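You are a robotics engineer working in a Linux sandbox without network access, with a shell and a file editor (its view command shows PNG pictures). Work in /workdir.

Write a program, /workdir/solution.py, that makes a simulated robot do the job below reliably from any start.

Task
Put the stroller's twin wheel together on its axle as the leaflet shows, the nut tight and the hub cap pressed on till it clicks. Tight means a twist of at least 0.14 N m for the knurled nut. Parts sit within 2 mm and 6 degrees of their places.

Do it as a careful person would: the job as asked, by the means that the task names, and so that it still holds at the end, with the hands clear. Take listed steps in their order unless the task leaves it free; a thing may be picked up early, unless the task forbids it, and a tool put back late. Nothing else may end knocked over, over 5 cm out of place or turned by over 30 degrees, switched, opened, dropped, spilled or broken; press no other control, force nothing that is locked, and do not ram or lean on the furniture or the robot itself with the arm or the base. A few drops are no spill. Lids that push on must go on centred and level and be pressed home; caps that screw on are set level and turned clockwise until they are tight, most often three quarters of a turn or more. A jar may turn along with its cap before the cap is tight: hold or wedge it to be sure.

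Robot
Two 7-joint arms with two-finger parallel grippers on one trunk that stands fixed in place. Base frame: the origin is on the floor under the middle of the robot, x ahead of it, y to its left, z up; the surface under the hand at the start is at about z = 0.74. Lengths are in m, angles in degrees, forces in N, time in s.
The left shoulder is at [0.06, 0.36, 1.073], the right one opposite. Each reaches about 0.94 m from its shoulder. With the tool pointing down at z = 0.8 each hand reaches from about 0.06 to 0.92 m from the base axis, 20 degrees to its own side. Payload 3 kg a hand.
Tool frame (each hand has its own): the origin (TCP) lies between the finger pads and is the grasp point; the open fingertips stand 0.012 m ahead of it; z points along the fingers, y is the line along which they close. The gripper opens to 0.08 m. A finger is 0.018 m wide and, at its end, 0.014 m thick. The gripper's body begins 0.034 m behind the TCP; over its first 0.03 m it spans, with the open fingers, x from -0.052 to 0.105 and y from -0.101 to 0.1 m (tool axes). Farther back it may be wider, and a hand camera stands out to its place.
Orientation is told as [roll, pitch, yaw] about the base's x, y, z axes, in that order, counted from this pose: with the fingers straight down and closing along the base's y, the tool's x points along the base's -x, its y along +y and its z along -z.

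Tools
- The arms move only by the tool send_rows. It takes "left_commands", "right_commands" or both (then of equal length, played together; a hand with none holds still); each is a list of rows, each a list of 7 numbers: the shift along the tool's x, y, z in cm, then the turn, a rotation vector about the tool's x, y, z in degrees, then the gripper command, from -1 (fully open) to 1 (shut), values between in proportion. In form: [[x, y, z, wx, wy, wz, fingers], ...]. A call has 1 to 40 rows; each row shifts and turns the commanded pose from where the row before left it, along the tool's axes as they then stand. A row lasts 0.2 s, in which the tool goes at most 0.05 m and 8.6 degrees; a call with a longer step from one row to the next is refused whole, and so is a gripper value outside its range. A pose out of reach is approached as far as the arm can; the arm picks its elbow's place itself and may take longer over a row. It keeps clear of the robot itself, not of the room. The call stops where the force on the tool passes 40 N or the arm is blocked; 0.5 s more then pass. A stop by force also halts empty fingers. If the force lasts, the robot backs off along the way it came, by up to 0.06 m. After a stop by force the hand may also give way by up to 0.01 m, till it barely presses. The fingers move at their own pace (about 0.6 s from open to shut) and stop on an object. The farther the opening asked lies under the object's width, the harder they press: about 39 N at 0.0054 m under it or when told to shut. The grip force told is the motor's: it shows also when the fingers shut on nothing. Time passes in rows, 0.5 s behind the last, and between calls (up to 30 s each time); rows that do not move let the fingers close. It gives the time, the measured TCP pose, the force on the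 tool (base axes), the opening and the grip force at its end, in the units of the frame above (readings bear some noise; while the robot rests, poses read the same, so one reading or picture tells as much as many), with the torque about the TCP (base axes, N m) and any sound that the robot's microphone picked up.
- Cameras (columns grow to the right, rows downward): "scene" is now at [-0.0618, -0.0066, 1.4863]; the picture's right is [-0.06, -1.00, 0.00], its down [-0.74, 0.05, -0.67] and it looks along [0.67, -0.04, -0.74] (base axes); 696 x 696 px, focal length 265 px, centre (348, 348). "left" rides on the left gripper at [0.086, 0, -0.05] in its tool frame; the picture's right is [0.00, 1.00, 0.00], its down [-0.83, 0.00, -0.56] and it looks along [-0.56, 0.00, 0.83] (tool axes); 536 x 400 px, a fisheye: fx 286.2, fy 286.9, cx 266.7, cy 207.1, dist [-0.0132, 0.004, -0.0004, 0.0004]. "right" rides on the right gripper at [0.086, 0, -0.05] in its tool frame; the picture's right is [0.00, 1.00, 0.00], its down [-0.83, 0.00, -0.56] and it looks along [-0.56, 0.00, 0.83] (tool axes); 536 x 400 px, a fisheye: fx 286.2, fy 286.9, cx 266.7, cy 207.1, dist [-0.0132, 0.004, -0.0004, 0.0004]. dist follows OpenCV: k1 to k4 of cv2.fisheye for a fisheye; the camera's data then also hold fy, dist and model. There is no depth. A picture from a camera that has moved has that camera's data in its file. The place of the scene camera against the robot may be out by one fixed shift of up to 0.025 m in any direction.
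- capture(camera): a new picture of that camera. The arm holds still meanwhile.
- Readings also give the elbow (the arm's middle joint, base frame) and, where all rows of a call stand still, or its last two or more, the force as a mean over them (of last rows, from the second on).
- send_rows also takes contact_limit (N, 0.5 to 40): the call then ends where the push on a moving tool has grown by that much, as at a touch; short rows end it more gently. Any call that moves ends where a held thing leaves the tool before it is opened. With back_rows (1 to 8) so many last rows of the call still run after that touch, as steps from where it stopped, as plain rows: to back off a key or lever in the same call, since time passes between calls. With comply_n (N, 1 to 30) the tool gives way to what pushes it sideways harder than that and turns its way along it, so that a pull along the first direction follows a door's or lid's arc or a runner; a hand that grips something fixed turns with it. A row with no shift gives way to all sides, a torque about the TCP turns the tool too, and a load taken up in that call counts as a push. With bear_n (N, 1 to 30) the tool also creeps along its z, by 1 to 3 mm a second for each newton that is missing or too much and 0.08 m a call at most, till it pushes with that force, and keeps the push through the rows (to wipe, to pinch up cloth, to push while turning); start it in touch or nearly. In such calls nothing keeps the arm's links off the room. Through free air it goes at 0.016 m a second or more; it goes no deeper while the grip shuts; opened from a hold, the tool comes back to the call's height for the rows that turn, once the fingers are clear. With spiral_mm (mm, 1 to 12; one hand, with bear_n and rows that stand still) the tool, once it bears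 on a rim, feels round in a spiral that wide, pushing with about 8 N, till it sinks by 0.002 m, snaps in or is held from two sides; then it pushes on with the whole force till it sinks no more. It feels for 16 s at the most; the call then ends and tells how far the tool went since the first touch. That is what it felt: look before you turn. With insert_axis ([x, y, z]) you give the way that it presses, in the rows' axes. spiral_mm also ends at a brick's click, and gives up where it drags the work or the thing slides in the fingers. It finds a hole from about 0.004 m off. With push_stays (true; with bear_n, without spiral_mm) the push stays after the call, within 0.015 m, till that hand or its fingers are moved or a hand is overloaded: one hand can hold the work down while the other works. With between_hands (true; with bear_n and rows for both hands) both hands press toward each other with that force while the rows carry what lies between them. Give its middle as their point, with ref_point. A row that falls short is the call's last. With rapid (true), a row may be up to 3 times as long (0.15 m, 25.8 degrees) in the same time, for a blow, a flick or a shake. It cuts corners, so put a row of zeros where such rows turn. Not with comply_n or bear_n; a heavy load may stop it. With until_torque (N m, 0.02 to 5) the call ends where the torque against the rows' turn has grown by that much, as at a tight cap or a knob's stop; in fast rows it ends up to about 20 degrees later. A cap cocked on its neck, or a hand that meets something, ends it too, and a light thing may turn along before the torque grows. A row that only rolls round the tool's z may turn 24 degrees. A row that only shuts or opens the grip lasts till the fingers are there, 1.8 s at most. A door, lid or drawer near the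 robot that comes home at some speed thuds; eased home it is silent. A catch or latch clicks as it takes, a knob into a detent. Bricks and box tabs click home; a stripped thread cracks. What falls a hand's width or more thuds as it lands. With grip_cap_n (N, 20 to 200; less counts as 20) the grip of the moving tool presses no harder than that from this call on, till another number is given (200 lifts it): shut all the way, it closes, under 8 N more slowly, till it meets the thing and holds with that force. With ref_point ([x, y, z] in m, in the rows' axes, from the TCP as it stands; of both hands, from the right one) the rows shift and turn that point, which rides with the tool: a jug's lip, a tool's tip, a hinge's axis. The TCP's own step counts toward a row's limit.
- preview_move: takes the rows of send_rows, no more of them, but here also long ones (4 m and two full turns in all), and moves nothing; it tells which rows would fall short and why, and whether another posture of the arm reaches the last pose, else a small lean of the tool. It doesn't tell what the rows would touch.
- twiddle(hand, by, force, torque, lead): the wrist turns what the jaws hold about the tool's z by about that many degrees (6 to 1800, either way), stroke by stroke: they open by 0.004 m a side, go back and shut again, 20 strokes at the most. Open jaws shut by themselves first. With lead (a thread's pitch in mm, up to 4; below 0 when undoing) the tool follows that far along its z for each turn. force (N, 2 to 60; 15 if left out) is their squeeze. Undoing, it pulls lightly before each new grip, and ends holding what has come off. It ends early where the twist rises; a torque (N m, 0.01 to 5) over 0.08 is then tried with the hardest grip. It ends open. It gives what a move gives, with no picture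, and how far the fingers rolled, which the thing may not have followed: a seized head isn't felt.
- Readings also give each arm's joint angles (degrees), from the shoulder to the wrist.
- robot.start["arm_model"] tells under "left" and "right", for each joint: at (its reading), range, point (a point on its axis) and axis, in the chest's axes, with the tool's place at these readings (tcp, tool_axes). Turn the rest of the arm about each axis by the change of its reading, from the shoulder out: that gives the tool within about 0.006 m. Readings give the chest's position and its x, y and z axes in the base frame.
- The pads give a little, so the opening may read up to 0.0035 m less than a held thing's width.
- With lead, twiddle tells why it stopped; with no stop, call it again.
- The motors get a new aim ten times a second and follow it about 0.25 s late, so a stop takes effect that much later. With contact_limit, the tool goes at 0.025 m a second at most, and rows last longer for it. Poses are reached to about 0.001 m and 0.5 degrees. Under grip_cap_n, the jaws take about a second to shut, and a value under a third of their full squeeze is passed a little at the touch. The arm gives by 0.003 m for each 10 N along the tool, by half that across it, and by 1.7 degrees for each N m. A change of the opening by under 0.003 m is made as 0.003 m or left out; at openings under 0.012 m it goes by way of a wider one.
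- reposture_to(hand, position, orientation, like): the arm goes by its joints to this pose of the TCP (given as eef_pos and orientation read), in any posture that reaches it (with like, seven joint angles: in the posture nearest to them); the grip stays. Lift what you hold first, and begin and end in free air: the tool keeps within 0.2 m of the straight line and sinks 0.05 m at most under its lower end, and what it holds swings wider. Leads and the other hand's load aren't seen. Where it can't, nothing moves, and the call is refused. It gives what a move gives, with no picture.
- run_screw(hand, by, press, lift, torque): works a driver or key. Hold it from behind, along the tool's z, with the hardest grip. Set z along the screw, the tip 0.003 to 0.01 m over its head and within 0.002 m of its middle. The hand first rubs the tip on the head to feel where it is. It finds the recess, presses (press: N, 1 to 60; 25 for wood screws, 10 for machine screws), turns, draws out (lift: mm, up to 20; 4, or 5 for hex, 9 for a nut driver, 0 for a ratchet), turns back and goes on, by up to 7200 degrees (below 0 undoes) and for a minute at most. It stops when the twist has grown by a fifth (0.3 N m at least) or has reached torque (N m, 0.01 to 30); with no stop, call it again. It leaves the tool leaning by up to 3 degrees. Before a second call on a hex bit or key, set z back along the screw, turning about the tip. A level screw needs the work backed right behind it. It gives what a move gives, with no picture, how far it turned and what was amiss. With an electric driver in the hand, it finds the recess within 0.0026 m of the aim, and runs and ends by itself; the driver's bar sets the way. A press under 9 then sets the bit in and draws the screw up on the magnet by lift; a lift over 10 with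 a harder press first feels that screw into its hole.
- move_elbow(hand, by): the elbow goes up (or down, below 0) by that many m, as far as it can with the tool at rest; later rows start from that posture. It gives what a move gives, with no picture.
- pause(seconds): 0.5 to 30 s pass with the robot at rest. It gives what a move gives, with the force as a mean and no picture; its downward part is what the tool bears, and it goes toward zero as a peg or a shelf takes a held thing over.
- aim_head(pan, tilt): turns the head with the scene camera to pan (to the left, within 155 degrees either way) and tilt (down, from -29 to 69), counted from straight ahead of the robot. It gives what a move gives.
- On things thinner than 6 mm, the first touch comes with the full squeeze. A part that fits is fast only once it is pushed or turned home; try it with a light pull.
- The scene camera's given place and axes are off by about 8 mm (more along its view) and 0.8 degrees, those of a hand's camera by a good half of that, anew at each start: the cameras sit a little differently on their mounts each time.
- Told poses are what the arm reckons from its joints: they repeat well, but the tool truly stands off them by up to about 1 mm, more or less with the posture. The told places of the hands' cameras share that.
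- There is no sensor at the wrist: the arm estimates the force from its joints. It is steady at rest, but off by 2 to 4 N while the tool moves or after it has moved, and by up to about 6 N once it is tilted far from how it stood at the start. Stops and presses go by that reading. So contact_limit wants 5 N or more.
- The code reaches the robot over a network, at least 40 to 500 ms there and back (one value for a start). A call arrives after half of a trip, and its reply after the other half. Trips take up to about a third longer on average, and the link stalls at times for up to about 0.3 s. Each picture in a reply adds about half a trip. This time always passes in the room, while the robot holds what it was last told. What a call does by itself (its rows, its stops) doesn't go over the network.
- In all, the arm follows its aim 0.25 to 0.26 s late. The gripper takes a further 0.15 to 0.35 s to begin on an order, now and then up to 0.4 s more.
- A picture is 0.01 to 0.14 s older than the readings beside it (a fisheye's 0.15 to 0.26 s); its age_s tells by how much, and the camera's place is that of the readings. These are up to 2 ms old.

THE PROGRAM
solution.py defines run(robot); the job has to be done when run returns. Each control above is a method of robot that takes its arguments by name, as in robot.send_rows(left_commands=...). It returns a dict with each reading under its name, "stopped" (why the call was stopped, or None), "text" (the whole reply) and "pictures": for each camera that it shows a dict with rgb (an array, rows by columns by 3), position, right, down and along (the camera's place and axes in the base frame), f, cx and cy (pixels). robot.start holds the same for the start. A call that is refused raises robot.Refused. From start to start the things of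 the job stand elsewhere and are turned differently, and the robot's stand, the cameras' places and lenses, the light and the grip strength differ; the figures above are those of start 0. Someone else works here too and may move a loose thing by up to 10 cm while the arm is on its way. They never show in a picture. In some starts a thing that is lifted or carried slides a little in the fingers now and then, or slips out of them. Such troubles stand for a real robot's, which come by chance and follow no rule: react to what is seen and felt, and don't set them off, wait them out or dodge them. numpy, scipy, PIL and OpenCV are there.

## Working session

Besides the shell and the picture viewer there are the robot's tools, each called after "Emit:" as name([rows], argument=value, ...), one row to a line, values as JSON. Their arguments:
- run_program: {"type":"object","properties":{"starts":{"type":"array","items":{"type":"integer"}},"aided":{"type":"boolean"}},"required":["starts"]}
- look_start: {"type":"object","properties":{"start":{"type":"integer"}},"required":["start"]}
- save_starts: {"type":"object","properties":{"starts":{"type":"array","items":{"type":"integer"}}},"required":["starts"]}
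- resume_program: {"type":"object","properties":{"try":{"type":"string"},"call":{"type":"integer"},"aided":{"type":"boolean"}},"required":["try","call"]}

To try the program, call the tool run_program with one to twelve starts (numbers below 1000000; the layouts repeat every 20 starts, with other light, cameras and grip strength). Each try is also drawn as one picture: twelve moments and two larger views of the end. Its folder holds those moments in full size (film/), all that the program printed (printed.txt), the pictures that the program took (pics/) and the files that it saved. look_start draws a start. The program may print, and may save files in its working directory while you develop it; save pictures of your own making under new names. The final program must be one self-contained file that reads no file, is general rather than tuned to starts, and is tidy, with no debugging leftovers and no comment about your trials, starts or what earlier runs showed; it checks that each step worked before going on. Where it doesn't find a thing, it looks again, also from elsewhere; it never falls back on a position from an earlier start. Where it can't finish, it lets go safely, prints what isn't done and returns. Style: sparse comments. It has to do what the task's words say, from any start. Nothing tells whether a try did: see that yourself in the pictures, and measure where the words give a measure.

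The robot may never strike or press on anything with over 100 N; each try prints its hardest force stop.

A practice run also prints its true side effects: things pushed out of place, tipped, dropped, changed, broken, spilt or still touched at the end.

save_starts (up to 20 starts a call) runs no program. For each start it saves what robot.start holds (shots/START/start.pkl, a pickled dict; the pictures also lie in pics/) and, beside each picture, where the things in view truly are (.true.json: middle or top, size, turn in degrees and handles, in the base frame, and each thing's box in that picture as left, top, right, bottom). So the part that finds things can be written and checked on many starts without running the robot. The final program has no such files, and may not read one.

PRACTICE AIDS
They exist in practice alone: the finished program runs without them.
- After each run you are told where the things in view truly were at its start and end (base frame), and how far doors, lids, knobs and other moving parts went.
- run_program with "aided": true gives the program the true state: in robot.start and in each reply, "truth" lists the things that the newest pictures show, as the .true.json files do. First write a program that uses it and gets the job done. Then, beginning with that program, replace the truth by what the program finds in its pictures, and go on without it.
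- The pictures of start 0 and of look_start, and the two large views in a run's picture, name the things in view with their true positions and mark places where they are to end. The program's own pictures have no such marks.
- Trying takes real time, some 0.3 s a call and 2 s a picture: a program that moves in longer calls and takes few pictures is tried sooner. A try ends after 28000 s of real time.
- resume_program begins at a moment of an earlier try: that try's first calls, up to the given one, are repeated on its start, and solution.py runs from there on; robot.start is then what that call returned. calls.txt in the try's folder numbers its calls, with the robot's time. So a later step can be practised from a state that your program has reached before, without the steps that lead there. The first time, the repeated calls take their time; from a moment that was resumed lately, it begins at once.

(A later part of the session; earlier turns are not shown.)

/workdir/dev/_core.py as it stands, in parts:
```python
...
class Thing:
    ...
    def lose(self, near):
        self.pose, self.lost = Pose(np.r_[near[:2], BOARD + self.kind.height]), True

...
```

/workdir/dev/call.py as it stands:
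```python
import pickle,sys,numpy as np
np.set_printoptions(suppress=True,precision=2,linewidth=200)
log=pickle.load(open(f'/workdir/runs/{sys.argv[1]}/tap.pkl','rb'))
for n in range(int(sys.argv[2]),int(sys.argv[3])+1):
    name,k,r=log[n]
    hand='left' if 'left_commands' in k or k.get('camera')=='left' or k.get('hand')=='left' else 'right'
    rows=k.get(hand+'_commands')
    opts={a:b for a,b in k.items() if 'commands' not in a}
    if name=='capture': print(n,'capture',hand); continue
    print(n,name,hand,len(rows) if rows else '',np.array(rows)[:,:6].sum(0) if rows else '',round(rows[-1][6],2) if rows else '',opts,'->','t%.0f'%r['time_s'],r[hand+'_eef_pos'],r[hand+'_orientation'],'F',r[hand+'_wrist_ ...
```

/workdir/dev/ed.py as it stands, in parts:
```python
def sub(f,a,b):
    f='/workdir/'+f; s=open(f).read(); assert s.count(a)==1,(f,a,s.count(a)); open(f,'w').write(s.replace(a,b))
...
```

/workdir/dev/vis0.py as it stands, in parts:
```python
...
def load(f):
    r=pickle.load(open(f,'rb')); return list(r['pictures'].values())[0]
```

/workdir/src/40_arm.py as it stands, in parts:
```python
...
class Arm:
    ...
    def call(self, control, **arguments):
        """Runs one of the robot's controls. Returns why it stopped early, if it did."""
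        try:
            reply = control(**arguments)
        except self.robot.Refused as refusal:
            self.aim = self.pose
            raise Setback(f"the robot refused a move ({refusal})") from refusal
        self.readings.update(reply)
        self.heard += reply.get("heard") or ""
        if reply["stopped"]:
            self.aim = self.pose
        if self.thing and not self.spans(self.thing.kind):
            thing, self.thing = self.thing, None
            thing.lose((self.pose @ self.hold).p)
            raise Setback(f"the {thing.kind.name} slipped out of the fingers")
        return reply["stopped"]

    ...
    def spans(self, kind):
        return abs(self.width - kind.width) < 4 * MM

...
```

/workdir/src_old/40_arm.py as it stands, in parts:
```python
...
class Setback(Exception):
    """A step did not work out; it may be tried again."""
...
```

```bash
cd /workdir/dev && python3 call.py 018_start15 323 330 200; python3 - <<'E'
import pickle
log=pickle.load(open('/workdir/runs/018_start15/tap.pkl','rb'))
for n in (323,324,325,326,328,329,349,350,351,352): print(n, log[n][2].get('left_joint angles'), log[n][2].get('left_elbow'))
print(log[328][2]['text'][:1500])
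am=log[0][2]['arm_model']['left']
print([ (j['range']) for j in am['joints']] if 'joints' in am else am)
E
```

```text
323 capture left
324 send_rows left 15 [  3.55  -0.03  -0.7   21.72 -23.97 102.18] -1.0 {} -> t495 [0.7082, 0.1215, 0.9357] [-39.0, -28.5, -49.9] F [-0.1, -0.9, 1.4] M [0.09, -0.1, 0.06] w 0.0799  
325 send_rows left 27 [ 5.43  0.   12.2  -0.   -0.   -0.  ] -1.0 {'contact_limit': 10} -> t501 [0.6479, 0.0744, 0.8269] [-39.1, -28.4, -49.7] F [2.2, 0.8, 2.3] M [0.06, 0.03, -0.1] w 0.0799  
326 send_rows left 2 [0. 0. 0. 0. 0. 0.] -1.0 {} -> t502 [0.6478, 0.0747, 0.827] [-39.0, -28.4, -49.7] F [2.3, 1.0, 2.0] M [0.02, 0.05, -0.1] w 0.0799  
327 capture left
328 send_rows left 3 [-0.09 -0.09  0.04 -0.   -0.   -0.  ] 0.22 {} -> t504 [0.6475, 0.0736, 0.8271] [-39.1, -28.4, -50.0] F [1.6, 0.9, 1.1] M [-0.09, -0.02, -0.09] w 0.0316  
329 send_rows left 10 [-4.42 -5.15 -6.34 -0.    0.   -0.  ] 0.22 {} -> t506 [0.6471, 0.0734, 0.92] [-39.0, -28.3, -50.0] F [0.7, 1.3, -0.1] M [-0.16, -0.05, 0.08] w 0.0316  
330 send_rows left 3 [-2.27 -2.65 -3.26 -0.    0.   -0.  ] -1.0 {} -> t507 [0.6469, 0.0735, 0.9685] [-39.1, -28.3, -49.9] F [0.4, 0.1, -1.8] M [-0.22, 0.02, 0.0] w 0.0799  
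323 None None
324 [-0.1, 39.9, 12.5, 86.4, 41.3, 69.4, -70.4] [0.324, 0.3429, 1.2641]
325 [2.7, 43.4, 15.7, 98.4, 46.3, 54.4, -78.2] [0.333, 0.3251, 1.248]
326 [2.6, 43.3, 15.7, 98.5, 46.3, 54.3, -78.2] [0.333, 0.3251, 1.248]
328 [2.7, 43.5, 15.7, 98.2, 46.0, 54.6, -78.2] [0.3339, 0.3249, 1.2481]
329 [1.5, 33.3, 16.4, 100.5, 44.9, 60.3, -72.3] [0.2992, 0.3299, 1.293]
349 [-2.3, 49.0, 27.6, 72.8, 1.8, 70.4, -111.1] [0.3479, 0.3339, 1.2248]
350 [5.0, 46.9, 16.5, 72.6, 10.9, 70.9, -115.2] [0.342, 0.3121, 1.2308]
351 [5.8, 58.9, 16.0, 71.6, 9.4, 60.6, -118.2] [0.368, 0.3059, 1.1691]
352 [5.8, 58.9, 16.0, 71.6, 9.4, 60.5, -118.2] [0.368, 0.3059, 1.1691]
time_s: 503.6
left_eef_pos: [0.6475, 0.0736, 0.8271]
left_orientation: [-39.1, -28.4, -50.0]
left_wrist_force: [1.6, 0.9, 1.1]
left_mean force: [1.6, 1.12, 1.02]
left_moment: [-0.09, -0.02, -0.09]
left_grip_width: 0.0316
left_grasp_force: 0.0
left_joint angles: [2.7, 43.5, 15.7, 98.2, 46.0, 54.6, -78.2]
left_elbow: [0.3339, 0.3249, 1.2481]
right_eef_pos: [0.4997, -0.3796, 0.9799]
right_orientation: [0.0, 0.0, 90.0]
right_wrist_force: [0.2, 0.2, 0.6]
right_mean force: [0.31, 0.29, 0.72]
right_moment: [-0.01, 0.25, -0.02]
right_grip_width: 0.0486
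right_grasp_force: 0.1
right_joint angles: [20.5, -11.8, -23.2, 145.6, -6.5, 45.4, -87.7]
right_elbow: [0.0799, -0.387, 1.398]
left joints allow a turn about the tool's z of: [180.0, -200.0]
chest position: [0.0001, 0.0, 1.0728]
chest axes: [[1.0, 0.0, 0.0], [0.0, 1.0, 0.0], [0.0, 0.0, 1.0]]
head pan, tilt: [1.0, 51.2]
{'at': [13.39, -13.16, 6.48, 130.55, 1.72, 62.4, 18.96], 'range': [[-164.0, 164.0], [-99.0, 99.0], [-164.0, 164.0], [6.0, 174.0], [-164.0, 164.0], [-33.0, 179.0], [-209.0, 119.0]], 'point': [[0.06, 0.36, 0.0], [0.06, 0.36, 0.0], [-0.01, 0.3767, 0.3077], [0.0655, 0.3491, 0.3264], [0.423, 0.2239, 0.2224], [0.423, 0.2239, 0.2224], [0.5064, 0.1952, 0.1156]], 'axis': [[0.0, 0.0, -1.0], [0.2316, 0.9728, 0.0], [0.2214, -0.0527, -0.9738], [0.3371, 0.9411, 0.0257], [-0.8392, 0.288, 0.4612], [0.3241, 0.946, -0.001], [-0.0019, 0.0017, 1.0]], 'slides': [False, False, False, False, False, False, False], 'tcp': [0.5066, 0.195, 0.0156], 'tool_axes': [[-1.0, -0.0009, -0.0019], [-0.0009, 1.0, -0.0017], [0.0019, -0.0017, -1.0]]}
```

```bash
cd /workdir/dev && python3 call.py 018_start15 312 324 200; python3 - <<'E'
import pickle,numpy as np
log=pickle.load(open('/workdir/runs/018_start15/tap.pkl','rb'))
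print(log[324][2]['text'][:2500]); print(np.round(log[324][1]['left_commands'],2)); print({k:v for k,v in log[324][2].items() if k not in('text','pictures','truth')}.keys())
for n in (319,321,322): print(log[n][2].get('left_joint angles'))
E
```

```text
312 send_rows right 17 [ 0.09  0.    1.3  -0.    0.   -0.  ] 1.0 {'contact_limit': 6} -> t476 [0.4836, -0.293, 0.7769] [0.0, -3.9, 18.9] F [0.9, 0.5, 0.6] M [-0.1, 0.4, -0.01] w 0.0365 stopped in row 14 (right hand): the force on the tool changed by as much as was asked; the commanded pose now lies on the row's line, as far along as the tool got 
313 send_rows right 2 [0. 0. 0. 0. 0. 0.] -0.21 {} -> t477 [0.4836, -0.293, 0.7769] [0.0, -3.9, 18.9] F [0.7, 0.6, 1.0] M [-0.1, 0.37, -0.01] w 0.0486  
314 send_rows right 2 [0. 0. 0. 0. 0. 0.] -0.21 {} -> t478 [0.4836, -0.293, 0.7769] [0.0, -3.9, 18.9] F [1.2, 0.5, 1.0] M [-0.1, 0.41, -0.01] w 0.0486  
315 send_rows right 6 [-0.2   0.   -2.99  0.    0.   -0.  ] -0.21 {} -> t480 [0.4827, -0.2928, 0.8066] [0.0, -3.9, 18.9] F [1.1, 0.7, 0.6] M [-0.07, 0.39, 0.02] w 0.0486  
316 send_rows right 6 [ -0.77   0.   -11.28   0.     0.    -0.  ] -0.21 {} -> t482 [0.4832, -0.2925, 0.9201] [0.0, -3.9, 18.9] F [0.5, 0.1, -0.4] M [0.05, 0.35, 0.13] w 0.0486  
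317 send_rows right 10 [  5.13  -6.34  -6.15  -2.42   3.89 -71.05] -0.21 {} -> t485 [0.4998, -0.3798, 0.9801] [0.0, -0.1, 90.2] F [1.6, 0.6, 1.1] M [-0.2, 0.4, 0.09] w 0.0486  
318 send_rows left 10 [-34.76  10.94   6.     0.     0.   -69.08] -1.0 {} -> t487 [0.7091, 0.1836, 0.9084] [0.0, 35.2, 37.6] F [1.0, 0.7, -0.1] M [-0.27, 0.07, 0.11] w 0.0799  
319 send_rows left 2 [0. 0. 0. 0. 0. 0.] -1.0 {} -> t488 [0.7093, 0.184, 0.9079] [0.0, 35.1, 37.7] F [0.5, 1.6, 1.3] M [-0.26, -0.02, 0.15] w 0.0799  
320 capture left
321 send_rows left 3 [ 2. -8.  0.  0.  0.  0.] -1.0 {} -> t490 [0.7456, 0.1104, 0.9191] [0.0, 35.0, 37.7] F [1.9, 1.8, 0.9] M [-0.18, 0.21, -0.01] w 0.0799  
322 send_rows left 2 [0. 0. 0. 0. 0. 0.] -1.0 {} -> t491 [0.7455, 0.1107, 0.9193] [0.0, 35.1, 37.6] F [2.5, 1.3, 0.9] M [-0.15, 0.26, -0.05] w 0.0799  
323 capture left
324 send_rows left 15 [  3.55  -0.03  -0.7   21.72 -23.97 102.18] -1.0 {} -> t495 [0.7082, 0.1215, 0.9357] [-39.0, -28.5, -49.9] F [-0.1, -0.9, 1.4] M [0.09, -0.1, 0.06] w 0.0799  
time_s: 495.3
left_eef_pos: [0.7082, 0.1215, 0.9357]
left_orientation: [-39.0, -28.5, -49.9]
left_wrist_force: [-0.1, -0.9, 1.4]
left_moment: [0.09, -0.1, 0.06]
left_grip_width: 0.0799
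left_grasp_force: 0.2
left_joint angles: [-0.1, 39.9, 12.5, 86.4, 41.3, 69.4, -70.4]
left_elbow: [0.324, 0.3429, 1.2641]
right_eef_pos: [0.4998, -0.3796, 0.9797]
right_orientation: [0.0, 0.0, 90.0]
right_wrist_force: [0.6, 0.2, 0.9]
right_moment: [-0.03, 0.26, -0.01]
right_grip_width: 0.0486
right_grasp_force: 0.0
right_joint angles: [20.5, -11.8, -23.2, 145.6, -6.5, 45.4, -87.7]
right_elbow: [0.0799, -0.387, 1.398]
left joints allow a turn about the tool's z of: [180.0, -190.0]
chest position: [0.0002, -0.0001, 1.0728]
chest axes: [[1.0, 0.0, -0.0001], [0.0, 1.0, 0.0001], [0.0001, -0.0001, 1.0]]
head pan, tilt: [1.0, 51.2]
[[ 0.19  0.21  0.    0.1  -1.6   7.01 -1.  ]
 [ 0.21  0.19 -0.01  0.29 -1.6   7.01 -1.  ]
 [ 0.23  0.16 -0.01  0.49 -1.6   7.   -1.  ]
 [ 0.25  0.13 -0.02  0.68 -1.6   6.98 -1.  ]
 [ 0.26  0.1  -0.03  0.88 -1.6   6.96 -1.  ]
 [ 0.27  0.07 -0.04  1.07 -1.6   6.93 -1.  ]
 [ 0.27  0.03 -0.05  1.27 -1.6   6.9  -1.  ]
 [ 0.27 -0.   -0.05  1.46 -1.6   6.86 -1.  ]
 [ 0.27 -0.04 -0.06  1.65 -1.6   6.82 -1.  ]
 [ 0.26 -0.07 -0.07  1.84 -1.6   6.77 -1.  ]
 [ 0.25 -0.1  -0.07  2.03 -1.6   6.72 -1.  ]
 [ 0.23 -0.13 -0.07  2.21 -1.6   6.66 -1.  ]
 [ 0.22 -0.16 -0.07  2.4  -1.6   6.59 -1.  ]
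 [ 0.19 -0.19 -0.07  2.58 -1.6   6.52 -1.  ]
 [ 0.17 -0.21 -0.07  2.76 -1.6   6.45 -1.  ]]
dict_keys(['stopped', 'time_s', 'left_eef_pos', 'left_orientation', 'left_wrist_force', 'left_moment', 'left_grip_width', 'left_grasp_force', 'left_joint angles', 'left_elbow', 'right_eef_pos', 'right_orientation', 'right_wrist_force', 'right_moment', 'right_grip_width', 'right_grasp_force', 'right_joint angles', 'right_elbow', "left joints allow a turn about the tool's z of", 'chest position', 'chest axes', 'head pan, tilt'])
[13.3, 49.4, -8.5, 67.8, 30.0, 90.7, 37.0]
[13.1, 72.2, -4.0, 25.7, 30.5, 105.2, 50.8]
[13.1, 72.1, -4.0, 25.8, 30.6, 105.2, 50.7]
```

```bash
cd /workdir/dev && python3 call.py 018_start15 278 294 200; python3 - <<'E'
import pickle,numpy as np
log=pickle.load(open('/workdir/runs/018_start15/tap.pkl','rb'))
for n in range(278,294): print(n,log[n][2].get('left_joint angles'), [l for l in log[n][2]['text'].split('\n') if ':' not in l[:45] or 'short' in l or 'reach' in l])
E
```

```text
278 send_rows left 7 [ -3.69   0.04 -12.88   0.     0.     0.  ] 1.0 {} -> t405 [0.8185, 0.3493, 0.9199] [0.3, -15.9, -37.1] F [-0.2, 0.6, -1.5] M [-0.15, -0.21, 0.0] w 0.0119  
279 send_rows left 15 [  8.   -21.02   4.74  21.6   60.95 -83.05] 1.0 {} -> t409 [0.7365, 0.1076, 0.9195] [0.4, 44.8, 53.3] F [0.4, 0.6, 0.8] M [-0.03, -0.04, 0.12] w 0.0119  
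280 send_rows left 29 [-10.05   0.    10.1    0.     0.    -0.  ] 1.0 {'contact_limit': 7} -> t415 [0.7366, 0.1076, 0.776] [-0.1, 45.1, 52.9] F [1.9, -0.8, -0.1] M [-0.14, 0.1, -0.06] w 0.0119  
281 send_rows left 17 [-0.92  0.    0.92  0.    0.   -0.  ] 1.0 {'contact_limit': 6} -> t420 [0.737, 0.1076, 0.7664] [-0.1, 45.1, 52.9] F [1.1, 1.5, 1.1] M [-0.16, -0.05, 0.07] w 0.0119 stopped in row 17 (left hand): the force on the tool changed by as much as was asked; the commanded pose now lies on the row's line, as far along as the tool got 
282 send_rows left 2 [0. 0. 0. 0. 0. 0.] 0.4 {} -> t421 [0.737, 0.1075, 0.7664] [-0.1, 45.1, 52.9] F [1.2, 1.6, 0.6] M [-0.17, -0.04, 0.06] w 0.024  
283 send_rows left 2 [0. 0. 0. 0. 0. 0.] 0.4 {} -> t422 [0.737, 0.1075, 0.7664] [-0.1, 45.1, 52.9] F [1.1, 1.6, 0.6] M [-0.17, -0.05, 0.06] w 0.024  
284 send_rows left 6 [ 2.13 -0.   -2.12 -0.    0.    0.  ] 0.4 {} -> t424 [0.7369, 0.1083, 0.7955] [-0.1, 45.1, 52.9] F [2.1, 1.2, -0.9] M [-0.18, 0.13, -0.1] w 0.024  
285 send_rows left 7 [ 8.76 -0.02 -8.72 -0.    0.    0.  ] 0.4 {} -> t426 [0.7362, 0.1081, 0.919] [0.0, 45.1, 53.0] F [2.7, 1.4, -1.2] M [-0.26, 0.25, 0.06] w 0.024  
286 send_rows left 12 [ -4.48  -0.24  -2.01 -27.73 -45.    66.58] -1.0 {} -> t427 [0.7457, 0.1108, 0.9193] [-0.6, 35.4, 37.2] F [0.5, 2.1, -0.7] M [-0.29, 0.08, 0.11] w 0.0799  
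287 send_rows left 2 [0. 0. 0. 0. 0. 0.] -1.0 {} -> t428 [0.7458, 0.1109, 0.9198] [-0.6, 35.4, 37.2] F [0.5, 2.5, -0.8] M [-0.34, 0.08, 0.14] w 0.0799  
288 capture left
289 send_rows left 3 [ 2. -8.  0.  0.  0.  0.] -1.0 {} -> t430 [0.7453, 0.1093, 0.9206] [-0.5, 35.4, 37.3] F [1.3, 3.0, -2.2] M [-0.41, 0.21, 0.1] w 0.0799  
290 send_rows left 2 [0. 0. 0. 0. 0. 0.] -1.0 {} -> t430 [0.7453, 0.1093, 0.9204] [-0.5, 35.4, 37.3] F [1.3, 2.9, -2.1] M [-0.4, 0.21, 0.09] w 0.0799  
291 capture left
292 send_rows left 11 [38.08  0.65 -6.    0.    0.   68.98] -1.0 {} -> t434 [0.4196, 0.1323, 1.1652] [-33.3, 11.5, -35.1] F [1.8, 2.0, -1.1] M [-0.3, 0.26, 0.01] w 0.0799  
293 send_rows right 12 [-43.36  -2.23   5.88  -0.06  -0.1   65.18] -1.0 {} -> t438 [0.7471, 0.0053, 0.9198] [-0.2, -0.1, 24.9] F [1.1, 1.3, 0.7] M [-0.04, 0.17, 0.02] w 0.0799  
294 send_rows right 2 [0. 0. 0. 0. 0. 0.] -1.0 {} -> t440 [0.7476, 0.0063, 0.9203] [-0.2, -0.2, 24.8] F [-0.2, 0.9, 0.7] M [-0.19, 0.15, -0.05] w 0.0799  
278 [-4.4, 40.6, 4.9, 85.4, 9.7, 41.8, -44.7] ["left joints allow a turn about the tool's z of: [190.0, -180.0]"]
279 [7.7, 57.3, 4.4, 55.7, 35.4, 90.3, 56.6] ["left joints allow a turn about the tool's z of: [280.0, -60.0]"]
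280 [8.0, 72.9, 5.1, 48.2, 34.7, 83.7, 51.6] ["left joints allow a turn about the tool's z of: [270.0, -70.0]"]
281 [8.0, 74.6, 5.2, 46.5, 34.6, 83.7, 51.6] ["left joints allow a turn about the tool's z of: [270.0, -70.0]"]
282 [8.0, 74.6, 5.2, 46.5, 34.6, 83.7, 51.6] ["left joints allow a turn about the tool's z of: [270.0, -70.0]"]
283 [8.0, 74.6, 5.2, 46.5, 34.6, 83.7, 51.6] ["left joints allow a turn about the tool's z of: [270.0, -70.0]"]
284 [7.8, 70.0, 5.2, 50.7, 34.7, 84.0, 51.9] ["left joints allow a turn about the tool's z of: [280.0, -70.0]"]
285 [6.8, 57.2, 5.8, 56.2, 34.7, 89.8, 56.5] ["left joints allow a turn about the tool's z of: [280.0, -60.0]"]
286 [10.6, 71.8, 4.8, 26.6, 23.1, 104.0, 51.6] ['left hand out of reach, approached as far as the arm can: row 3 (row 3: the arm is stretched; short by 0.004 m and 4.0 degrees)', "left joints allow a turn about the tool's z of: [270.0, -60.0]"]
287 [10.6, 71.8, 4.8, 26.6, 23.1, 104.1, 51.7] ["left joints allow a turn about the tool's z of: [260.0, -70.0]"]
288 None ['taken']
289 [10.3, 71.2, 6.1, 27.7, 21.9, 103.5, 51.9] ['left hand out of reach, approached as far as the arm can: row 1 (row 1: the arm is stretched; short by 0.026 m and 0.0 degrees)', "left joints allow a turn about the tool's z of: [260.0, -70.0]"]
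290 [10.3, 71.2, 6.1, 27.7, 21.9, 103.5, 51.9] ["left joints allow a turn about the tool's z of: [260.0, -70.0]"]
291 None ['taken']
292 [21.2, -13.9, -2.4, 121.0, 28.3, 93.2, -16.3] ["left joints allow a turn about the tool's z of: [200.0, -130.0]"]
293 [21.2, -13.8, -2.5, 120.9, 28.3, 93.5, -16.1] ["right joints allow a turn about the tool's z of: [130.0, -220.0]"]
```

```bash
cd /workdir/dev && python3 - <<'E'
import pickle,numpy as np,glob,collections
log=pickle.load(open('/workdir/runs/018_start15/tap.pkl','rb'))
r=log[286][2]; print([k for k in r if 'left' in k and 'reach' in k], r['stopped'])
keys=collections.Counter()
for f in sorted(glob.glob('/workdir/runs/01[5678]_*/tap.pkl')):
    log=pickle.load(open(f,'rb'))
    for n,(name,k,r) in enumerate(log):
        for key in r: keys[key]+=1
        for key in r:
            if 'reach' in key or 'short' in key: print(f.split('/')[3],n,key,r[key])
print(keys)
E
```

```text
['left hand out of reach, approached as far as the arm can'] None
016_start0 14 right hand out of reach, approached as far as the arm can row 1
016_start0 34 left hand out of reach, approached as far as the arm can row 1
016_start0 41 left hand out of reach, approached as far as the arm can row 1
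016_start0 45 right hand out of reach, approached as far as the arm can row 1
016_start0 62 right hand out of reach, approached as far as the arm can row 1
016_start0 96 left hand out of reach, approached as far as the arm can row 1
016_start0 439 left hand out of reach, approached as far as the arm can row 1
016_start0 470 right hand out of reach, approached as far as the arm can row 1
016_start10 33 left hand out of reach, approached as far as the arm can row 1
016_start10 40 left hand out of reach, approached as far as the arm can row 1
016_start10 80 left hand out of reach, approached as far as the arm can row 1
016_start10 103 right hand out of reach, approached as far as the arm can row 1
016_start10 105 left hand out of reach, approached as far as the arm can row 1
016_start10 135 left hand out of reach, approached as far as the arm can row 1
016_start10 356 left hand out of reach, approached as far as the arm can row 1
016_start10 479 left hand out of reach, approached as far as the arm can row 1
016_start10 481 right hand out of reach, approached as far as the arm can row 1
016_start10 656 right hand out of reach, approached as far as the arm can row 1
016_start10 666 right hand out of reach, approached as far as the arm can row 1
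016_start10 682 right hand out of reach, approached as far as the arm can row 1
016_start10 698 right hand out of reach, approached as far as the arm can row 1
016_start10 718 right hand out of reach, approached as far as the arm can row 1
016_start10 747 right hand out of reach, approached as far as the arm can row 1
016_start3 33 left hand out of reach, approached as far as the arm can row 1
016_start3 40 left hand out of reach, approached as far as the arm can row 1
016_start3 60 right hand out of reach, approached as far as the arm can row 1
016_start3 63 right hand out of reach, approached as far as the arm can row 1
016_start3 92 left hand out of reach, approached as far as the arm can row 1
016_start3 458 right hand out of reach, approached as far as the arm can row 1
016_start3 624 right hand out of reach, approached as far as the arm can row 1
016_start3 662 right hand out of reach, approached as far as the arm can row 1
016_start3 757 right hand out of reach, approached as far as the arm can row 1
016_start3 794 right hand out of reach, approached as far as the arm can row 1
016_start3 819 right hand out of reach, approached as far as the arm can row 1
016_start3 832 right hand out of reach, approached as far as the arm can row 1
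016_start3 857 right hand out of reach, approached as far as the arm can row 1
016_start3 867 right hand out of reach, approached as far as the arm can row 1
016_start3 913 right hand out of reach, approached as far as the arm can row 1
016_start3 961 right hand out of reach, approached as far as the arm can row 1
016_start4 33 left hand out of reach, approached as far as the arm can row 1
016_start4 40 left hand out of reach, approached as far as the arm can row 1
016_start4 60 right hand out of reach, approached as far as the arm can row 1
016_start4 113 left hand out of reach, approached as far as the arm can row 1
016_start4 269 left hand out of reach, approached as far as the arm can row 1
016_start4 301 right hand out of reach, approached as far as the arm can row 1
016_start4 501 left hand out of reach, approached as far as the arm can row 1
016_start4 527 right hand out of reach, approached as far as the arm can row 1
016_start4 677 right hand out of reach, approached as far as the arm can row 1
016_start4 705 right hand out of reach, approached as far as the arm can row 1
016_start4 714 right hand out of reach, approached as far as the arm can row 1
016_start4 727 right hand out of reach, approached as far as the arm can row 1
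016_start4 749 right hand out of reach, approached as far as the arm can row 1
016_start4 841 right hand out of reach, approached as far as the arm can row 1
016_start7 33 left hand out of reach, approached as far as the arm can row 1
016_start7 40 left hand out of reach, approached as far as the arm can row 1
016_start7 60 right hand out of reach, approached as far as the arm can row 1
016_start7 299 left hand out of reach, approached as far as the arm can row 1
016_start7 317 left hand out of reach, approached as far as the arm can row 1
016_start7 373 left hand out of reach, approached as far as the arm can row 1
016_start7 396 right hand out of reach, approached as far as the arm can row 1
016_start7 564 right hand out of reach, approached as far as the arm can row 1
016_start7 590 right hand out of reach, approached as far as the arm can row 1
016_start7 738 right hand out of reach, approached as far as the arm can row 1
016_start7 754 right hand out of reach, approached as far as the arm can row 1
016_start7 769 right hand out of reach, approached as far as the arm can row 1
016_start7 786 right hand out of reach, approached as far as the arm can row 1
016_start7 807 right hand out of reach, approached as far as the arm can row 1
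016_start7 830 right hand out of reach, approached as far as the arm can row 1
016_start7 857 right hand out of reach, approached as far as the arm can row 1
016_start7 926 right hand out of reach, approached as far as the arm can row 1
016_start7 946 left hand out of reach, approached as far as the arm can row 1
016_start7 1019 left hand out of reach, approached as far as the arm can row 1
016_start9 36 left hand out of reach, approached as far as the arm can row 1
016_start9 40 left hand out of reach, approached as far as the arm can row 1
016_start9 60 right hand out of reach, approached as far as the arm can row 1
016_start9 136 left hand out of reach, approached as far as the arm can row 1
016_start9 252 left hand out of reach, approached as far as the arm can row 1
016_start9 309 right hand out of reach, approached as far as the arm can row 1
016_start9 339 left hand out of reach, approached as far as the arm can row 1
016_start9 440 left hand out of reach, approached as far as the arm can row 1
016_start9 468 right hand out of reach, approached as far as the arm can row 1
017_start12 36 left hand out of reach, approached as far as the arm can row 1
017_start12 40 left hand out of reach, approached as far as the arm can row 1
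017_start12 60 right hand out of reach, approached as far as the arm can row 1
017_start12 159 left hand out of reach, approached as far as the arm can row 1
017_start12 454 left hand out of reach, approached as far as the arm can row 1
017_start12 529 left hand out of reach, approached as far as the arm can row 1
017_start13 39 left hand out of reach, approached as far as the arm can row 1
017_start13 42 left hand out of reach, approached as far as the arm can row 1
017_start13 60 right hand out of reach, approached as far as the arm can row 1
017_start13 63 right hand out of reach, approached as far as the arm can row 1
017_start13 444 left hand out of reach, approached as far as the arm can row 1
017_start13 472 right hand out of reach, approached as far as the arm can row 1
017_start13 502 left hand out of reach, approached as far as the arm can row 1
017_start13 557 left hand out of reach, approached as far as the arm can row 1
017_start13 583 right hand out of reach, approached as far as the arm can row 1
017_start13 627 right hand out of reach, approached as far as the arm can row 1
017_start13 662 right hand out of reach, approached as far as the arm can row 1
017_start13 697 right hand out of reach, approached as far as the arm can row 1
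017_start13 720 right hand out of reach, approached as far as the arm can row 1
017_start13 754 right hand out of reach, approached as far as the arm can row 1
017_start13 826 right hand out of reach, approached as far as the arm can row 1
017_start15 36 left hand out of reach, approached as far as the arm can row 1
017_start15 40 left hand out of reach, approached as far as the arm can row 1
017_start15 161 left hand out of reach, approached as far as the arm can row 1
017_start15 183 left hand out of reach, approached as far as the arm can row 1
017_start15 329 left hand out of reach, approached as far as the arm can row 1
017_start15 379 right hand out of reach, approached as far as the arm can row 1
017_start15 380 left hand out of reach, approached as far as the arm can row 1
017_start15 431 left hand out of reach, approached as far as the arm can row 1
017_start15 435 left hand out of reach, approached as far as the arm can row 1
017_start15 484 left hand out of reach, approached as far as the arm can row 1
017_start16 39 left hand out of reach, approached as far as the arm can row 1
017_start16 42 left hand out of reach, approached as far as the arm can row 1
017_start16 95 left hand out of reach, approached as far as the arm can row 1
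017_start16 120 left hand out of reach, approached as far as the arm can row 1
017_start16 343 right hand out of reach, approached as far as the arm can row 1
017_start16 345 left hand out of reach, approached as far as the arm can row 1
017_start16 421 left hand out of reach, approached as far as the arm can row 1
017_start16 564 left hand out of reach, approached as far as the arm can row 1
017_start16 634 left hand out of reach, approached as far as the arm can row 1
017_start16 636 left hand out of reach, approached as far as the arm can row 1
017_start16 661 left hand out of reach, approached as far as the arm can row 1
017_start16 690 left hand out of reach, approached as far as the arm can row 1
017_start16 814 right hand out of reach, approached as far as the arm can row 1
017_start16 825 right hand out of reach, approached as far as the arm can row 1
017_start16 836 right hand out of reach, approached as far as the arm can row 1
017_start16 847 right hand out of reach, approached as far as the arm can row 1
017_start17 36 left hand out of reach, approached as far as the arm can row 1
017_start17 40 left hand out of reach, approached as far as the arm can row 1
017_start17 57 right hand out of reach, approached as far as the arm can row 1
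017_start17 122 left hand out of reach, approached as far as the arm can row 1
017_start17 256 left hand out of reach, approached as far as the arm can row 1
017_start17 288 right hand out of reach, approached as far as the arm can row 1
017_start17 436 left hand out of reach, approached as far as the arm can row 1
017_start17 438 right hand out of reach, approached as far as the arm can row 1
017_start17 464 right hand out of reach, approached as far as the arm can row 1
017_start17 487 left hand out of reach, approached as far as the arm can row 1
017_start17 540 left hand out of reach, approached as far as the arm can row 1
017_start17 571 right hand out of reach, approached as far as the arm can row 1
017_start17 604 right hand out of reach, approached as far as the arm can row 1
017_start17 625 right hand out of reach, approached as far as the arm can row 1
017_start17 663 right hand out of reach, approached as far as the arm can row 1
017_start17 678 right hand out of reach, approached as far as the arm can row 1
017_start17 765 right hand out of reach, approached as far as the arm can row 1
017_start18 39 left hand out of reach, approached as far as the arm can row 1
017_start18 59 right hand out of reach, approached as far as the arm can row 1
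017_start18 99 right hand out of reach, approached as far as the arm can row 1
017_start18 113 left hand out of reach, approached as far as the arm can row 1
017_start18 279 left hand out of reach, approached as far as the arm can row 1
017_start18 414 right hand out of reach, approached as far as the arm can row 1
017_start18 528 right hand out of reach, approached as far as the arm can row 1
017_start18 686 right hand out of reach, approached as far as the arm can row 1
017_start18 701 right hand out of reach, approached as far as the arm can row 1
017_start18 715 right hand out of reach, approached as far as the arm can row 1
017_start18 773 right hand out of reach, approached as far as the arm can row 1
017_start18 785 right hand out of reach, approached as far as the arm can row 1
017_start19 33 left hand out of reach, approached as far as the arm can row 1
017_start19 37 left hand out of reach, approached as far as the arm can row 1
017_start19 60 right hand out of reach, approached as far as the arm can row 1
017_start19 261 left hand out of reach, approached as far as the arm can row 1
017_start19 279 left hand out of reach, approached as far as the arm can row 1
017_start19 337 left hand out of reach, approached as far as the arm can row 1
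017_start19 366 right hand out of reach, approached as far as the arm can row 1
017_start19 367 left hand out of reach, approached as far as the arm can row 1
017_start19 544 left hand out of reach, approached as far as the arm can row 1
017_start19 548 left hand out of reach, approached as far as the arm can row 1
017_start19 550 left hand out of reach, approached as far as the arm can row 1
017_start19 578 right hand out of reach, approached as far as the arm can row 1
017_start19 660 left hand out of reach, approached as far as the arm can row 1
017_start19 708 right hand out of reach, approached as far as the arm can row 1
017_start19 739 right hand out of reach, approached as far as the arm can row 1
017_start19 767 right hand out of reach, approached as far as the arm can row 1
017_start19 779 right hand out of reach, approached as far as the arm can row 1
017_start19 819 right hand out of reach, approached as far as the arm can row 1
017_start19 904 right hand out of reach, approached as far as the arm can row 1
017_start23 36 left hand out of reach, approached as far as the arm can row 1
017_start23 40 left hand out of reach, approached as far as the arm can row 1
017_start23 57 right hand out of reach, approached as far as the arm can row 1
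017_start23 465 left hand out of reach, approached as far as the arm can row 1
017_start23 595 left hand out of reach, approached as far as the arm can row 1
017_start23 816 left hand out of reach, approached as far as the arm can row 1
017_start23 948 left hand out of reach, approached as far as the arm can row 1
017_start23 1013 left hand out of reach, approached as far as the arm can row 1
017_start23 1091 left hand out of reach, approached as far as the arm can row 1
017_start23 1099 right hand out of reach, approached as far as the arm can row 1
017_start23 1111 right hand out of reach, approached as far as the arm can row 1
017_start23 1120 right hand out of reach, approached as far as the arm can row 1
017_start23 1121 left hand out of reach, approached as far as the arm can row 1
017_start23 1270 left hand out of reach, approached as far as the arm can row 1
< truncated lines 192-195 >
...r as the arm can row 1
017_start23 1443 right hand out of reach, approached as far as the arm can row 1
017_start23 1478 right hand out of reach, approached as far as the arm can row 1
017_start23 1515 right hand out of reach, approached as far as the arm can row 1
017_start23 1530 right hand out of reach, approached as far as the arm can row 1
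017_start23 1554 right hand out of reach, approached as far as the arm can row 1
017_start23 1576 right hand out of reach, approached as far as the arm can row 1
017_start23 1599 right hand out of reach, approached as far as the arm can row 1
017_start23 1653 right hand out of reach, approached as far as the arm can row 1
017_start5 36 left hand out of reach, approached as far as the arm can row 1
017_start5 59 right hand out of reach, approached as far as the arm can row 1
017_start5 91 left hand out of reach, approached as far as the arm can row 1
017_start5 277 left hand out of reach, approached as far as the arm can row 1
017_start5 303 left hand out of reach, approached as far as the arm can row 1
017_start5 489 left hand out of reach, approached as far as the arm can row 1
017_start5 491 right hand out of reach, approached as far as the arm can row 1
017_start5 514 right hand out of reach, approached as far as the arm can row 1
017_start5 672 right hand out of reach, approached as far as the arm can row 1
017_start5 692 right hand out of reach, approached as far as the arm can row 1
017_start5 716 left hand out of reach, approached as far as the arm can row 1
017_start5 755 right hand out of reach, approached as far as the arm can row 1
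017_start5 775 right hand out of reach, approached as far as the arm can row 1
017_start5 940 right hand out of reach, approached as far as the arm can row 1
017_start5 1023 right hand out of reach, approached as far as the arm can row 1
017_start5 1043 right hand out of reach, approached as far as the arm can row 1
017_start6 33 left hand out of reach, approached as far as the arm can row 1
017_start6 40 left hand out of reach, approached as far as the arm can row 1
017_start6 123 left hand out of reach, approached as far as the arm can row 1
017_start6 370 left hand out of reach, approached as far as the arm can row 1
017_start6 372 left hand out of reach, approached as far as the arm can row 1
017_start6 380 left hand out of reach, approached as far as the arm can row 1
017_start6 456 left hand out of reach, approached as far as the arm can row 16 (row 16: the arm would meet the other arm; short by 0.015 m and 1.0 degrees)
017_start6 526 right hand out of reach, approached as far as the arm can row 1
017_start6 594 right hand out of reach, approached as far as the arm can row 1
017_start6 664 right hand out of reach, approached as far as the arm can row 1
017_start6 690 right hand out of reach, approached as far as the arm can row 1
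017_start6 773 right hand out of reach, approached as far as the arm can row 1
017_start6 777 right hand out of reach, approached as far as the arm can row 1
017_start6 803 left hand out of reach, approached as far as the arm can row 1
017_start6 1008 right hand out of reach, approached as far as the arm can row 1
017_start6 1058 right hand out of reach, approached as far as the arm can row 1
018_start1 36 left hand out of reach, approached as far as the arm can row 1
018_start1 40 left hand out of reach, approached as far as the arm can row 1
018_start1 60 right hand out of reach, approached as far as the arm can row 1
018_start1 63 right hand out of reach, approached as far as the arm can row 1
018_start1 455 right hand out of reach, approached as far as the arm can row 1
018_start11 36 left hand out of reach, approached as far as the arm can row 1
018_start11 40 left hand out of reach, approached as far as the arm can row 1
018_start11 60 right hand out of reach, approached as far as the arm can row 1
018_start11 316 left hand out of reach, approached as far as the arm can row 1
018_start11 453 right hand out of reach, approached as far as the arm can row 1
018_start11 484 left hand out of reach, approached as far as the arm can row 1
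018_start11 558 right hand out of reach, approached as far as the arm can row 1
018_start11 591 right hand out of reach, approached as far as the arm can row 1
018_start11 612 right hand out of reach, approached as far as the arm can row 1
018_start11 632 right hand out of reach, approached as far as the arm can row 1
018_start11 655 right hand out of reach, approached as far as the arm can row 1
018_start11 676 right hand out of reach, approached as far as the arm can row 1
018_start14 39 left hand out of reach, approached as far as the arm can row 1
018_start14 59 right hand out of reach, approached as far as the arm can row 1
018_start14 372 right hand out of reach, approached as far as the arm can row 1
018_start14 550 right hand out of reach, approached as far as the arm can row 1
018_start14 667 right hand out of reach, approached as far as the arm can row 1
018_start14 690 right hand out of reach, approached as far as the arm can row 1
018_start14 701 right hand out of reach, approached as far as the arm can row 1
018_start14 738 right hand out of reach, approached as far as the arm can row 1
018_start14 761 right hand out of reach, approached as far as the arm can row 1
018_start14 791 right hand out of reach, approached as far as the arm can row 1
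018_start14 795 right hand out of reach, approached as far as the arm can row 1
018_start15 36 left hand out of reach, approached as far as the arm can row 1
018_start15 40 left hand out of reach, approached as far as the arm can row 1
018_start15 119 left hand out of reach, approached as far as the arm can row 1
018_start15 140 left hand out of reach, approached as far as the arm can row 1
018_start15 286 left hand out of reach, approached as far as the arm can row 3 (row 3: the arm is stretched; short by 0.004 m and 4.0 degrees)
018_start15 289 left hand out of reach, approached as far as the arm can row 1 (row 1: the arm is stretched; short by 0.026 m and 0.0 degrees)
018_start15 350 left hand out of reach, approached as far as the arm can row 1
018_start18 39 left hand out of reach, approached as far as the arm can row 1
018_start18 59 right hand out of reach, approached as far as the arm can row 1
018_start18 165 left hand out of reach, approached as far as the arm can row 1
018_start18 345 right hand out of reach, approached as far as the arm can row 1
018_start18 381 left hand out of reach, approached as far as the arm can row 1
018_start18 596 right hand out of reach, approached as far as the arm can row 1
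018_start18 618 right hand out of reach, approached as far as the arm can row 1
018_start18 671 right hand out of reach, approached as far as the arm can row 1
018_start18 684 right hand out of reach, approached as far as the arm can row 1
018_start18 697 right hand out of reach, approached as far as the arm can row 1
018_start19 33 left hand out of reach, approached as far as the arm can row 1
018_start19 40 left hand out of reach, approached as far as the arm can row 1
018_start19 60 right hand out of reach, approached as far as the arm can row 1
018_start19 464 right hand out of reach, approached as far as the arm can row 1
018_start19 582 right hand out of reach, approached as far as the arm can row 1
018_start19 594 right hand out of reach, approached as far as the arm can row 1
018_start19 635 right hand out of reach, approached as far as the arm can row 1
018_start19 656 right hand out of reach, approached as far as the arm can row 1
018_start2 39 left hand out of reach, approached as far as the arm can row 1
018_start2 59 right hand out of reach, approached as far as the arm can row 1
018_start3 33 left hand out of reach, approached as far as the arm can row 1
018_start3 40 left hand out of reach, approached as far as the arm can row 1
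018_start3 60 right hand out of reach, approached as far as the arm can row 1
018_start3 436 left hand out of reach, approached as far as the arm can row 1
018_start3 586 left hand out of reach, approached as far as the arm can row 1
018_start3 791 right hand out of reach, approached as far as the arm can row 1
018_start3 846 right hand out of reach, approached as far as the arm can row 1
018_start3 859 right hand out of reach, approached as far as the arm can row 1
018_start3 884 right hand out of reach, approached as far as the arm can row 1
018_start3 908 right hand out of reach, approached as far as the arm can row 1
018_start3 921 right hand out of reach, approached as far as the arm can row 1
018_start5 39 left hand out of reach, approached as far as the arm can row 1
018_start5 59 right hand out of reach, approached as far as the arm can row 1
018_start5 324 left hand out of reach, approached as far as the arm can row 1
018_start5 498 left hand out of reach, approached as far as the arm can row 1
018_start5 594 right hand out of reach, approached as far as the arm can row 1
018_start5 607 right hand out of reach, approached as far as the arm can row 1
018_start5 631 right hand out of reach, approached as far as the arm can row 1
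018_start5 663 right hand out of reach, approached as far as the arm can row 1
018_start5 688 right hand out of reach, approached as far as the arm can row 1
018_start6 33 left hand out of reach, approached as far as the arm can row 1
018_start6 40 left hand out of reach, approached as far as the arm can row 1
018_start6 43 left hand out of reach, approached as far as the arm can row 1
018_start6 473 right hand out of reach, approached as far as the arm can row 1
018_start8 39 left hand out of reach, approached as far as the arm can row 1
018_start8 59 right hand out of reach, approached as far as the arm can row 1
018_start8 123 right hand out of reach, approached as far as the arm can row 1
018_start8 311 left hand out of reach, approached as far as the arm can row 1
018_start8 620 right hand out of reach, approached as far as the arm can row 1
018_start8 633 right hand out of reach, approached as far as the arm can row 1
018_start8 642 right hand out of reach, approached as far as the arm can row 1
018_start8 676 right hand out of reach, approached as far as the arm can row 1
018_start8 698 right hand out of reach, approached as far as the arm can row 1
018_start8 711 right hand out of reach, approached as far as the arm can row 1
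018_start8 722 right hand out of reach, approached as far as the arm can row 1
018_start8 777 right hand out of reach, approached as far as the arm can row 1
Counter({'stopped': 30761, 'text': 30761, 'truth': 30761, 'pictures': 30761, 'time_s': 25585, 'left_eef_pos': 25585, 'left_orientation': 25585, 'left_wrist_force': 25585, 'left_moment': 25585, 'left_grip_width': 25585, 'left_grasp_force': 25585, 'left_joint angles': 25585, 'left_elbow': 25585, 'right_eef_pos': 25585, 'right_orientation': 25585, 'right_wrist_force': 25585, 'right_moment': 25585, 'right_grip_width': 25585, 'right_grasp_force': 25585, 'right_joint angles': 25585, 'right_elbow': 25585, 'chest position': 25585, 'chest axes': 25585, 'head pan, tilt': 25585, "left joints allow a turn about the tool's z of": 16256, "right joints allow a turn about the tool's z of": 8968, 'left_mean force': 8714, 'right_mean force': 8714, 'taken': 5176, 'stops so far': 3666, 'hardest press of base, trunk or arm so far': 1093, 'right hand out of reach, approached as far as the arm can': 187, 'left hand out of reach, approached as far as the arm can': 138, 'right_still pressing with': 83, 'the left tool went since the first touch': 68, 'stopped in row 2 (left hand)': 64, 'heard': 43, 'arm_model': 39, 'stopped in row 22 (left hand)': 35, 'left_still pressing with': 33, 'stopped in row 11 (left hand)': 25, 'stopped in row 10 (left hand)': 23, 'stopped in row 6 (right hand)': 23, 'stopped in row 6 (left hand)': 22, 'stopped in row 17 (left hand)': 21, 'stopped in row 11 (right hand)': 20, 'stopped in row 17 (right hand)': 20, 'stopped in row 7 (left hand)': 19, 'the right tool went since the first touch': 19, 'stopped in row 7 (right hand)': 16, 'stopped in row 8 (right hand)': 15, 'stopped in row 9 (right hand)': 15, 'stopped in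 row 13 (right hand)': 15, 'stopped in row 16 (left hand)': 14, 'stopped in row 12 (right hand)': 13, 'stopped in row 9 (left hand)': 12, 'stopped in row 8 (left hand)': 11, 'stopped in row 12 (left hand)': 11, 'stopped in row 2 (right hand)': 11, 'stopped in row 10 (right hand)': 11, 'stopped in row 16 (right hand)': 10, 'stopped in row 13 (left hand)': 10, 'stopped in row 25 (right hand)': 10, 'stopped in row 15 (right hand)': 9, 'stopped in row 21 (left hand)': 9, 'stopped in row 15 (left hand)': 8, 'stopped in row 14 (left hand)': 7, 'stopped in row 37 (right hand)': 7, 'stopped in row 5 (left hand)': 7, 'stopped in row 27 (right hand)': 7, 'stopped in row 24 (right hand)': 7, 'stopped in row 3 (left hand)': 6, 'stopped in row 4 (left hand)': 6, 'stopped in row 26 (right hand)': 6, 'stopped in row 22 (right hand)': 6, 'stopped in row 35 (left hand)': 5, 'stopped in row 5 (right hand)': 5, 'stopped in row 20 (right hand)': 4, 'stopped in row 18 (right hand)': 3, 'stopped in row 25 (left hand)': 3, 'stopped in row 23 (left hand)': 3, 'stopped in row 18 (left hand)': 3, 'stopped in row 37 (left hand)': 3, 'stopped in row 29 (right hand)': 3, 'stopped in row 28 (right hand)': 3, 'stopped in row 19 (left hand)': 3, 'stopped in row 14 (right hand)': 3, 'stopped in row 30 (right hand)': 3, 'stopped in row 34 (left hand)': 3, 'stopped in row 32 (right hand)': 3, 'stopped in row 40 (right hand)': 2, 'the left forearm leant on something, up to 19 N': 2, 'the left forearm leant on something, up to 14 N': 2, 'the left forearm leant on something, up to 29 N': 2, 'the left forearm leant on something, up to 16 N': 2, 'the left forearm leant on something, up to 12 N': 2, 'stopped in row 33 (right hand)': 2, 'stopped in row 1 (right hand)': 2, 'stopped in row 3 (right hand)': 2, 'stopped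 in row 23 (right hand)': 2, 'stopped in row 21 (right hand)': 2, 'stopped in row 1 (left hand)': 2, 'stopped in row 24 (left hand)': 2, 'the left forearm leant on something, up to 55 N': 1, 'the left forearm leant on something, up to 24 N': 1, 'the left forearm leant on something, up to 33 N': 1, 'the left forearm leant on something, up to 54 N': 1, 'stopped in row 39 (right hand)': 1, 'stopped in row 35 (right hand)': 1, 'the left forearm leant on something, up to 62 N': 1, 'the left forearm leant on something, up to 8 N': 1, 'stopped in row 26 (left hand)': 1, 'stopped in row 33 (left hand)': 1, 'stopped in row 20 (left hand)': 1, 'the left forearm leant on something, up to 79 N': 1, 'the left forearm leant on something, up to 35 N': 1, 'stopped in row 19 (right hand)': 1, 'the left forearm leant on something, up to 110 N': 1, 'stopped in row 31 (right hand)': 1, 'stopped in row 36 (left hand)': 1})
```

```bash
cd /workdir/dev && cat > press.py <<'E'
import pickle,numpy as np,glob,sys
for f in sorted(glob.glob('/workdir/runs/%s_*/tap.pkl'%sys.argv[1])):
    log=pickle.load(open(f,'rb')); out=[]
    for n,(name,k,r) in enumerate(log):
        for key in r:
            if 'leant' in key: out.append('#%d %s'%(n,key[4:]))
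            if 'reach' in key and name!='move_elbow': out.append('#%d %s'%(n,r[key]))
    last=[r for _,_,r in log if 'time_s' in r][-1]
    ey=[max(abs(r[h+'_elbow'][1]) for _,_,r in log if h+'_elbow' in r) for h in('left','right')]
    print(f.split('/')[3],'elbow y %.3f %.3f'%tuple(ey),last.get('hardest press of base, trunk or arm so far'),last.get('stops so far'),out[:5])
E
python3 press.py '01[678]'
```

```text
016_start0 elbow y 0.458 0.411 None None []
016_start10 elbow y 0.420 0.392 None 1, the hardest at 40 N []
016_start3 elbow y 0.410 0.434 None None []
016_start4 elbow y 0.421 0.430 None None []
016_start7 elbow y 0.423 0.464 None None []
016_start9 elbow y 0.433 0.402 None None []
017_start12 elbow y 0.413 0.397 None None []
017_start13 elbow y 0.432 0.436 None None []
017_start15 elbow y 0.444 0.417 None None []
017_start16 elbow y 0.418 0.411 None None []
017_start17 elbow y 0.430 0.447 None None []
017_start18 elbow y 0.372 0.423 None 1, the hardest at 40 N []
017_start19 elbow y 0.443 0.464 69 N 2 ['#336 left forearm leant on something, up to 79 N', '#543 left forearm leant on something, up to 35 N']
017_start23 elbow y 0.425 0.446 None 1, the hardest at 40 N []
017_start5 elbow y 0.460 0.441 None None []
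017_start6 elbow y 0.450 0.456 99 N 2, the hardest at 40 N ['#369 left forearm leant on something, up to 110 N', '#456 row 16 (row 16: the arm would meet the other arm; short by 0.015 m and 1.0 degrees)']
018_start1 elbow y 0.377 0.373 None None []
018_start11 elbow y 0.396 0.367 None None []
018_start14 elbow y 0.377 0.408 None None []
018_start15 elbow y 0.378 0.387 None None ['#286 row 3 (row 3: the arm is stretched; short by 0.004 m and 4.0 degrees)', '#289 row 1 (row 1: the arm is stretched; short by 0.026 m and 0.0 degrees)']
018_start18 elbow y 0.382 0.379 None None []
018_start19 elbow y 0.405 0.393 None None []
018_start2 elbow y 0.374 0.365 None None []
018_start3 elbow y 0.505 0.388 None None []
018_start5 elbow y 0.408 0.387 None None []
018_start6 elbow y 0.376 0.374 None None []
018_start8 elbow y 0.374 0.389 None 1, the hardest at 40 N []
```

```bash
cd /workdir/dev && cat ed.py && python3 - <<'E'
from ed import *
# shortfall
sub('40_arm.py','''        if reply["stopped"]:
            self.aim = self.pose
        if self.thing and not self.spans(self.thing.kind):
            thing, self.thing = self.thing, None
            thing.lose((self.pose @ self.hold).p)
            raise Setback(f"the {thing.kind.name} slipped out of the fingers")
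''','''        short = "short by" in reply["text"]
        if reply["stopped"] or short:
            self.aim = self.pose
        if self.thing and not self.spans(self.thing.kind):
            thing, self.thing = self.thing, None
            thing.lose((self.pose @ self.hold).p)
            raise Setback(f"the {thing.kind.name} slipped out of the fingers")
        if short:
            raise Setback(f"the {self.hand} hand could not reach its aim")
''')
E
python3 - <<'E'
import pickle,glob,collections
c=collections.Counter()
for f in sorted(glob.glob('/workdir/runs/01[678]_*/tap.pkl')):
    for name,k,r in pickle.load(open(f,'rb')):
        for l in r['text'].split('\n'):
            if 'short' in l or 'reach' in l:
                import re
                c[name,re.sub(r'[-\d.]+','N',l)[:200]]+=1
for k,v in c.items(): print(v,k)
E
```

```text
def sub(f,a,b):
    f='/workdir/'+f; s=open(f).read(); assert s.count(a)==1,(f,a,s.count(a)); open(f,'w').write(s.replace(a,b))
def span(f,a,b,new):
    f='/workdir/'+f; s=open(f).read(); assert s.count(a)==1,(f,a,s.count(a)); i=s.index(a); j=s.index(b,i+1) if b else len(s); open(f,'w').write(s[:i]+new+s[j:])
187 ('move_elbow', 'right hand out of reach, approached as far as the arm can: row N')
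135 ('move_elbow', 'left hand out of reach, approached as far as the arm can: row N')
1 ('send_rows', 'left hand out of reach, approached as far as the arm can: row N (row N: the arm would meet the other arm; short by N m and N degrees)')
2 ('send_rows', 'left hand out of reach, approached as far as the arm can: row N (row N: the arm is stretched; short by N m and N degrees)')Traceback (most recent call last):
  File "<stdin>", line 3, in <module>
  File "/workdir/dev/ed.py", line 2, in sub
    f='/workdir/'+f; s=open(f).read(); assert s.count(a)==1,(f,a,s.count(a)); open(f,'w').write(s.replace(a,b))
                       ~~~~^^^
FileNotFoundError: [Errno 2] No such file or directory: '/workdir/40_arm.py'
```

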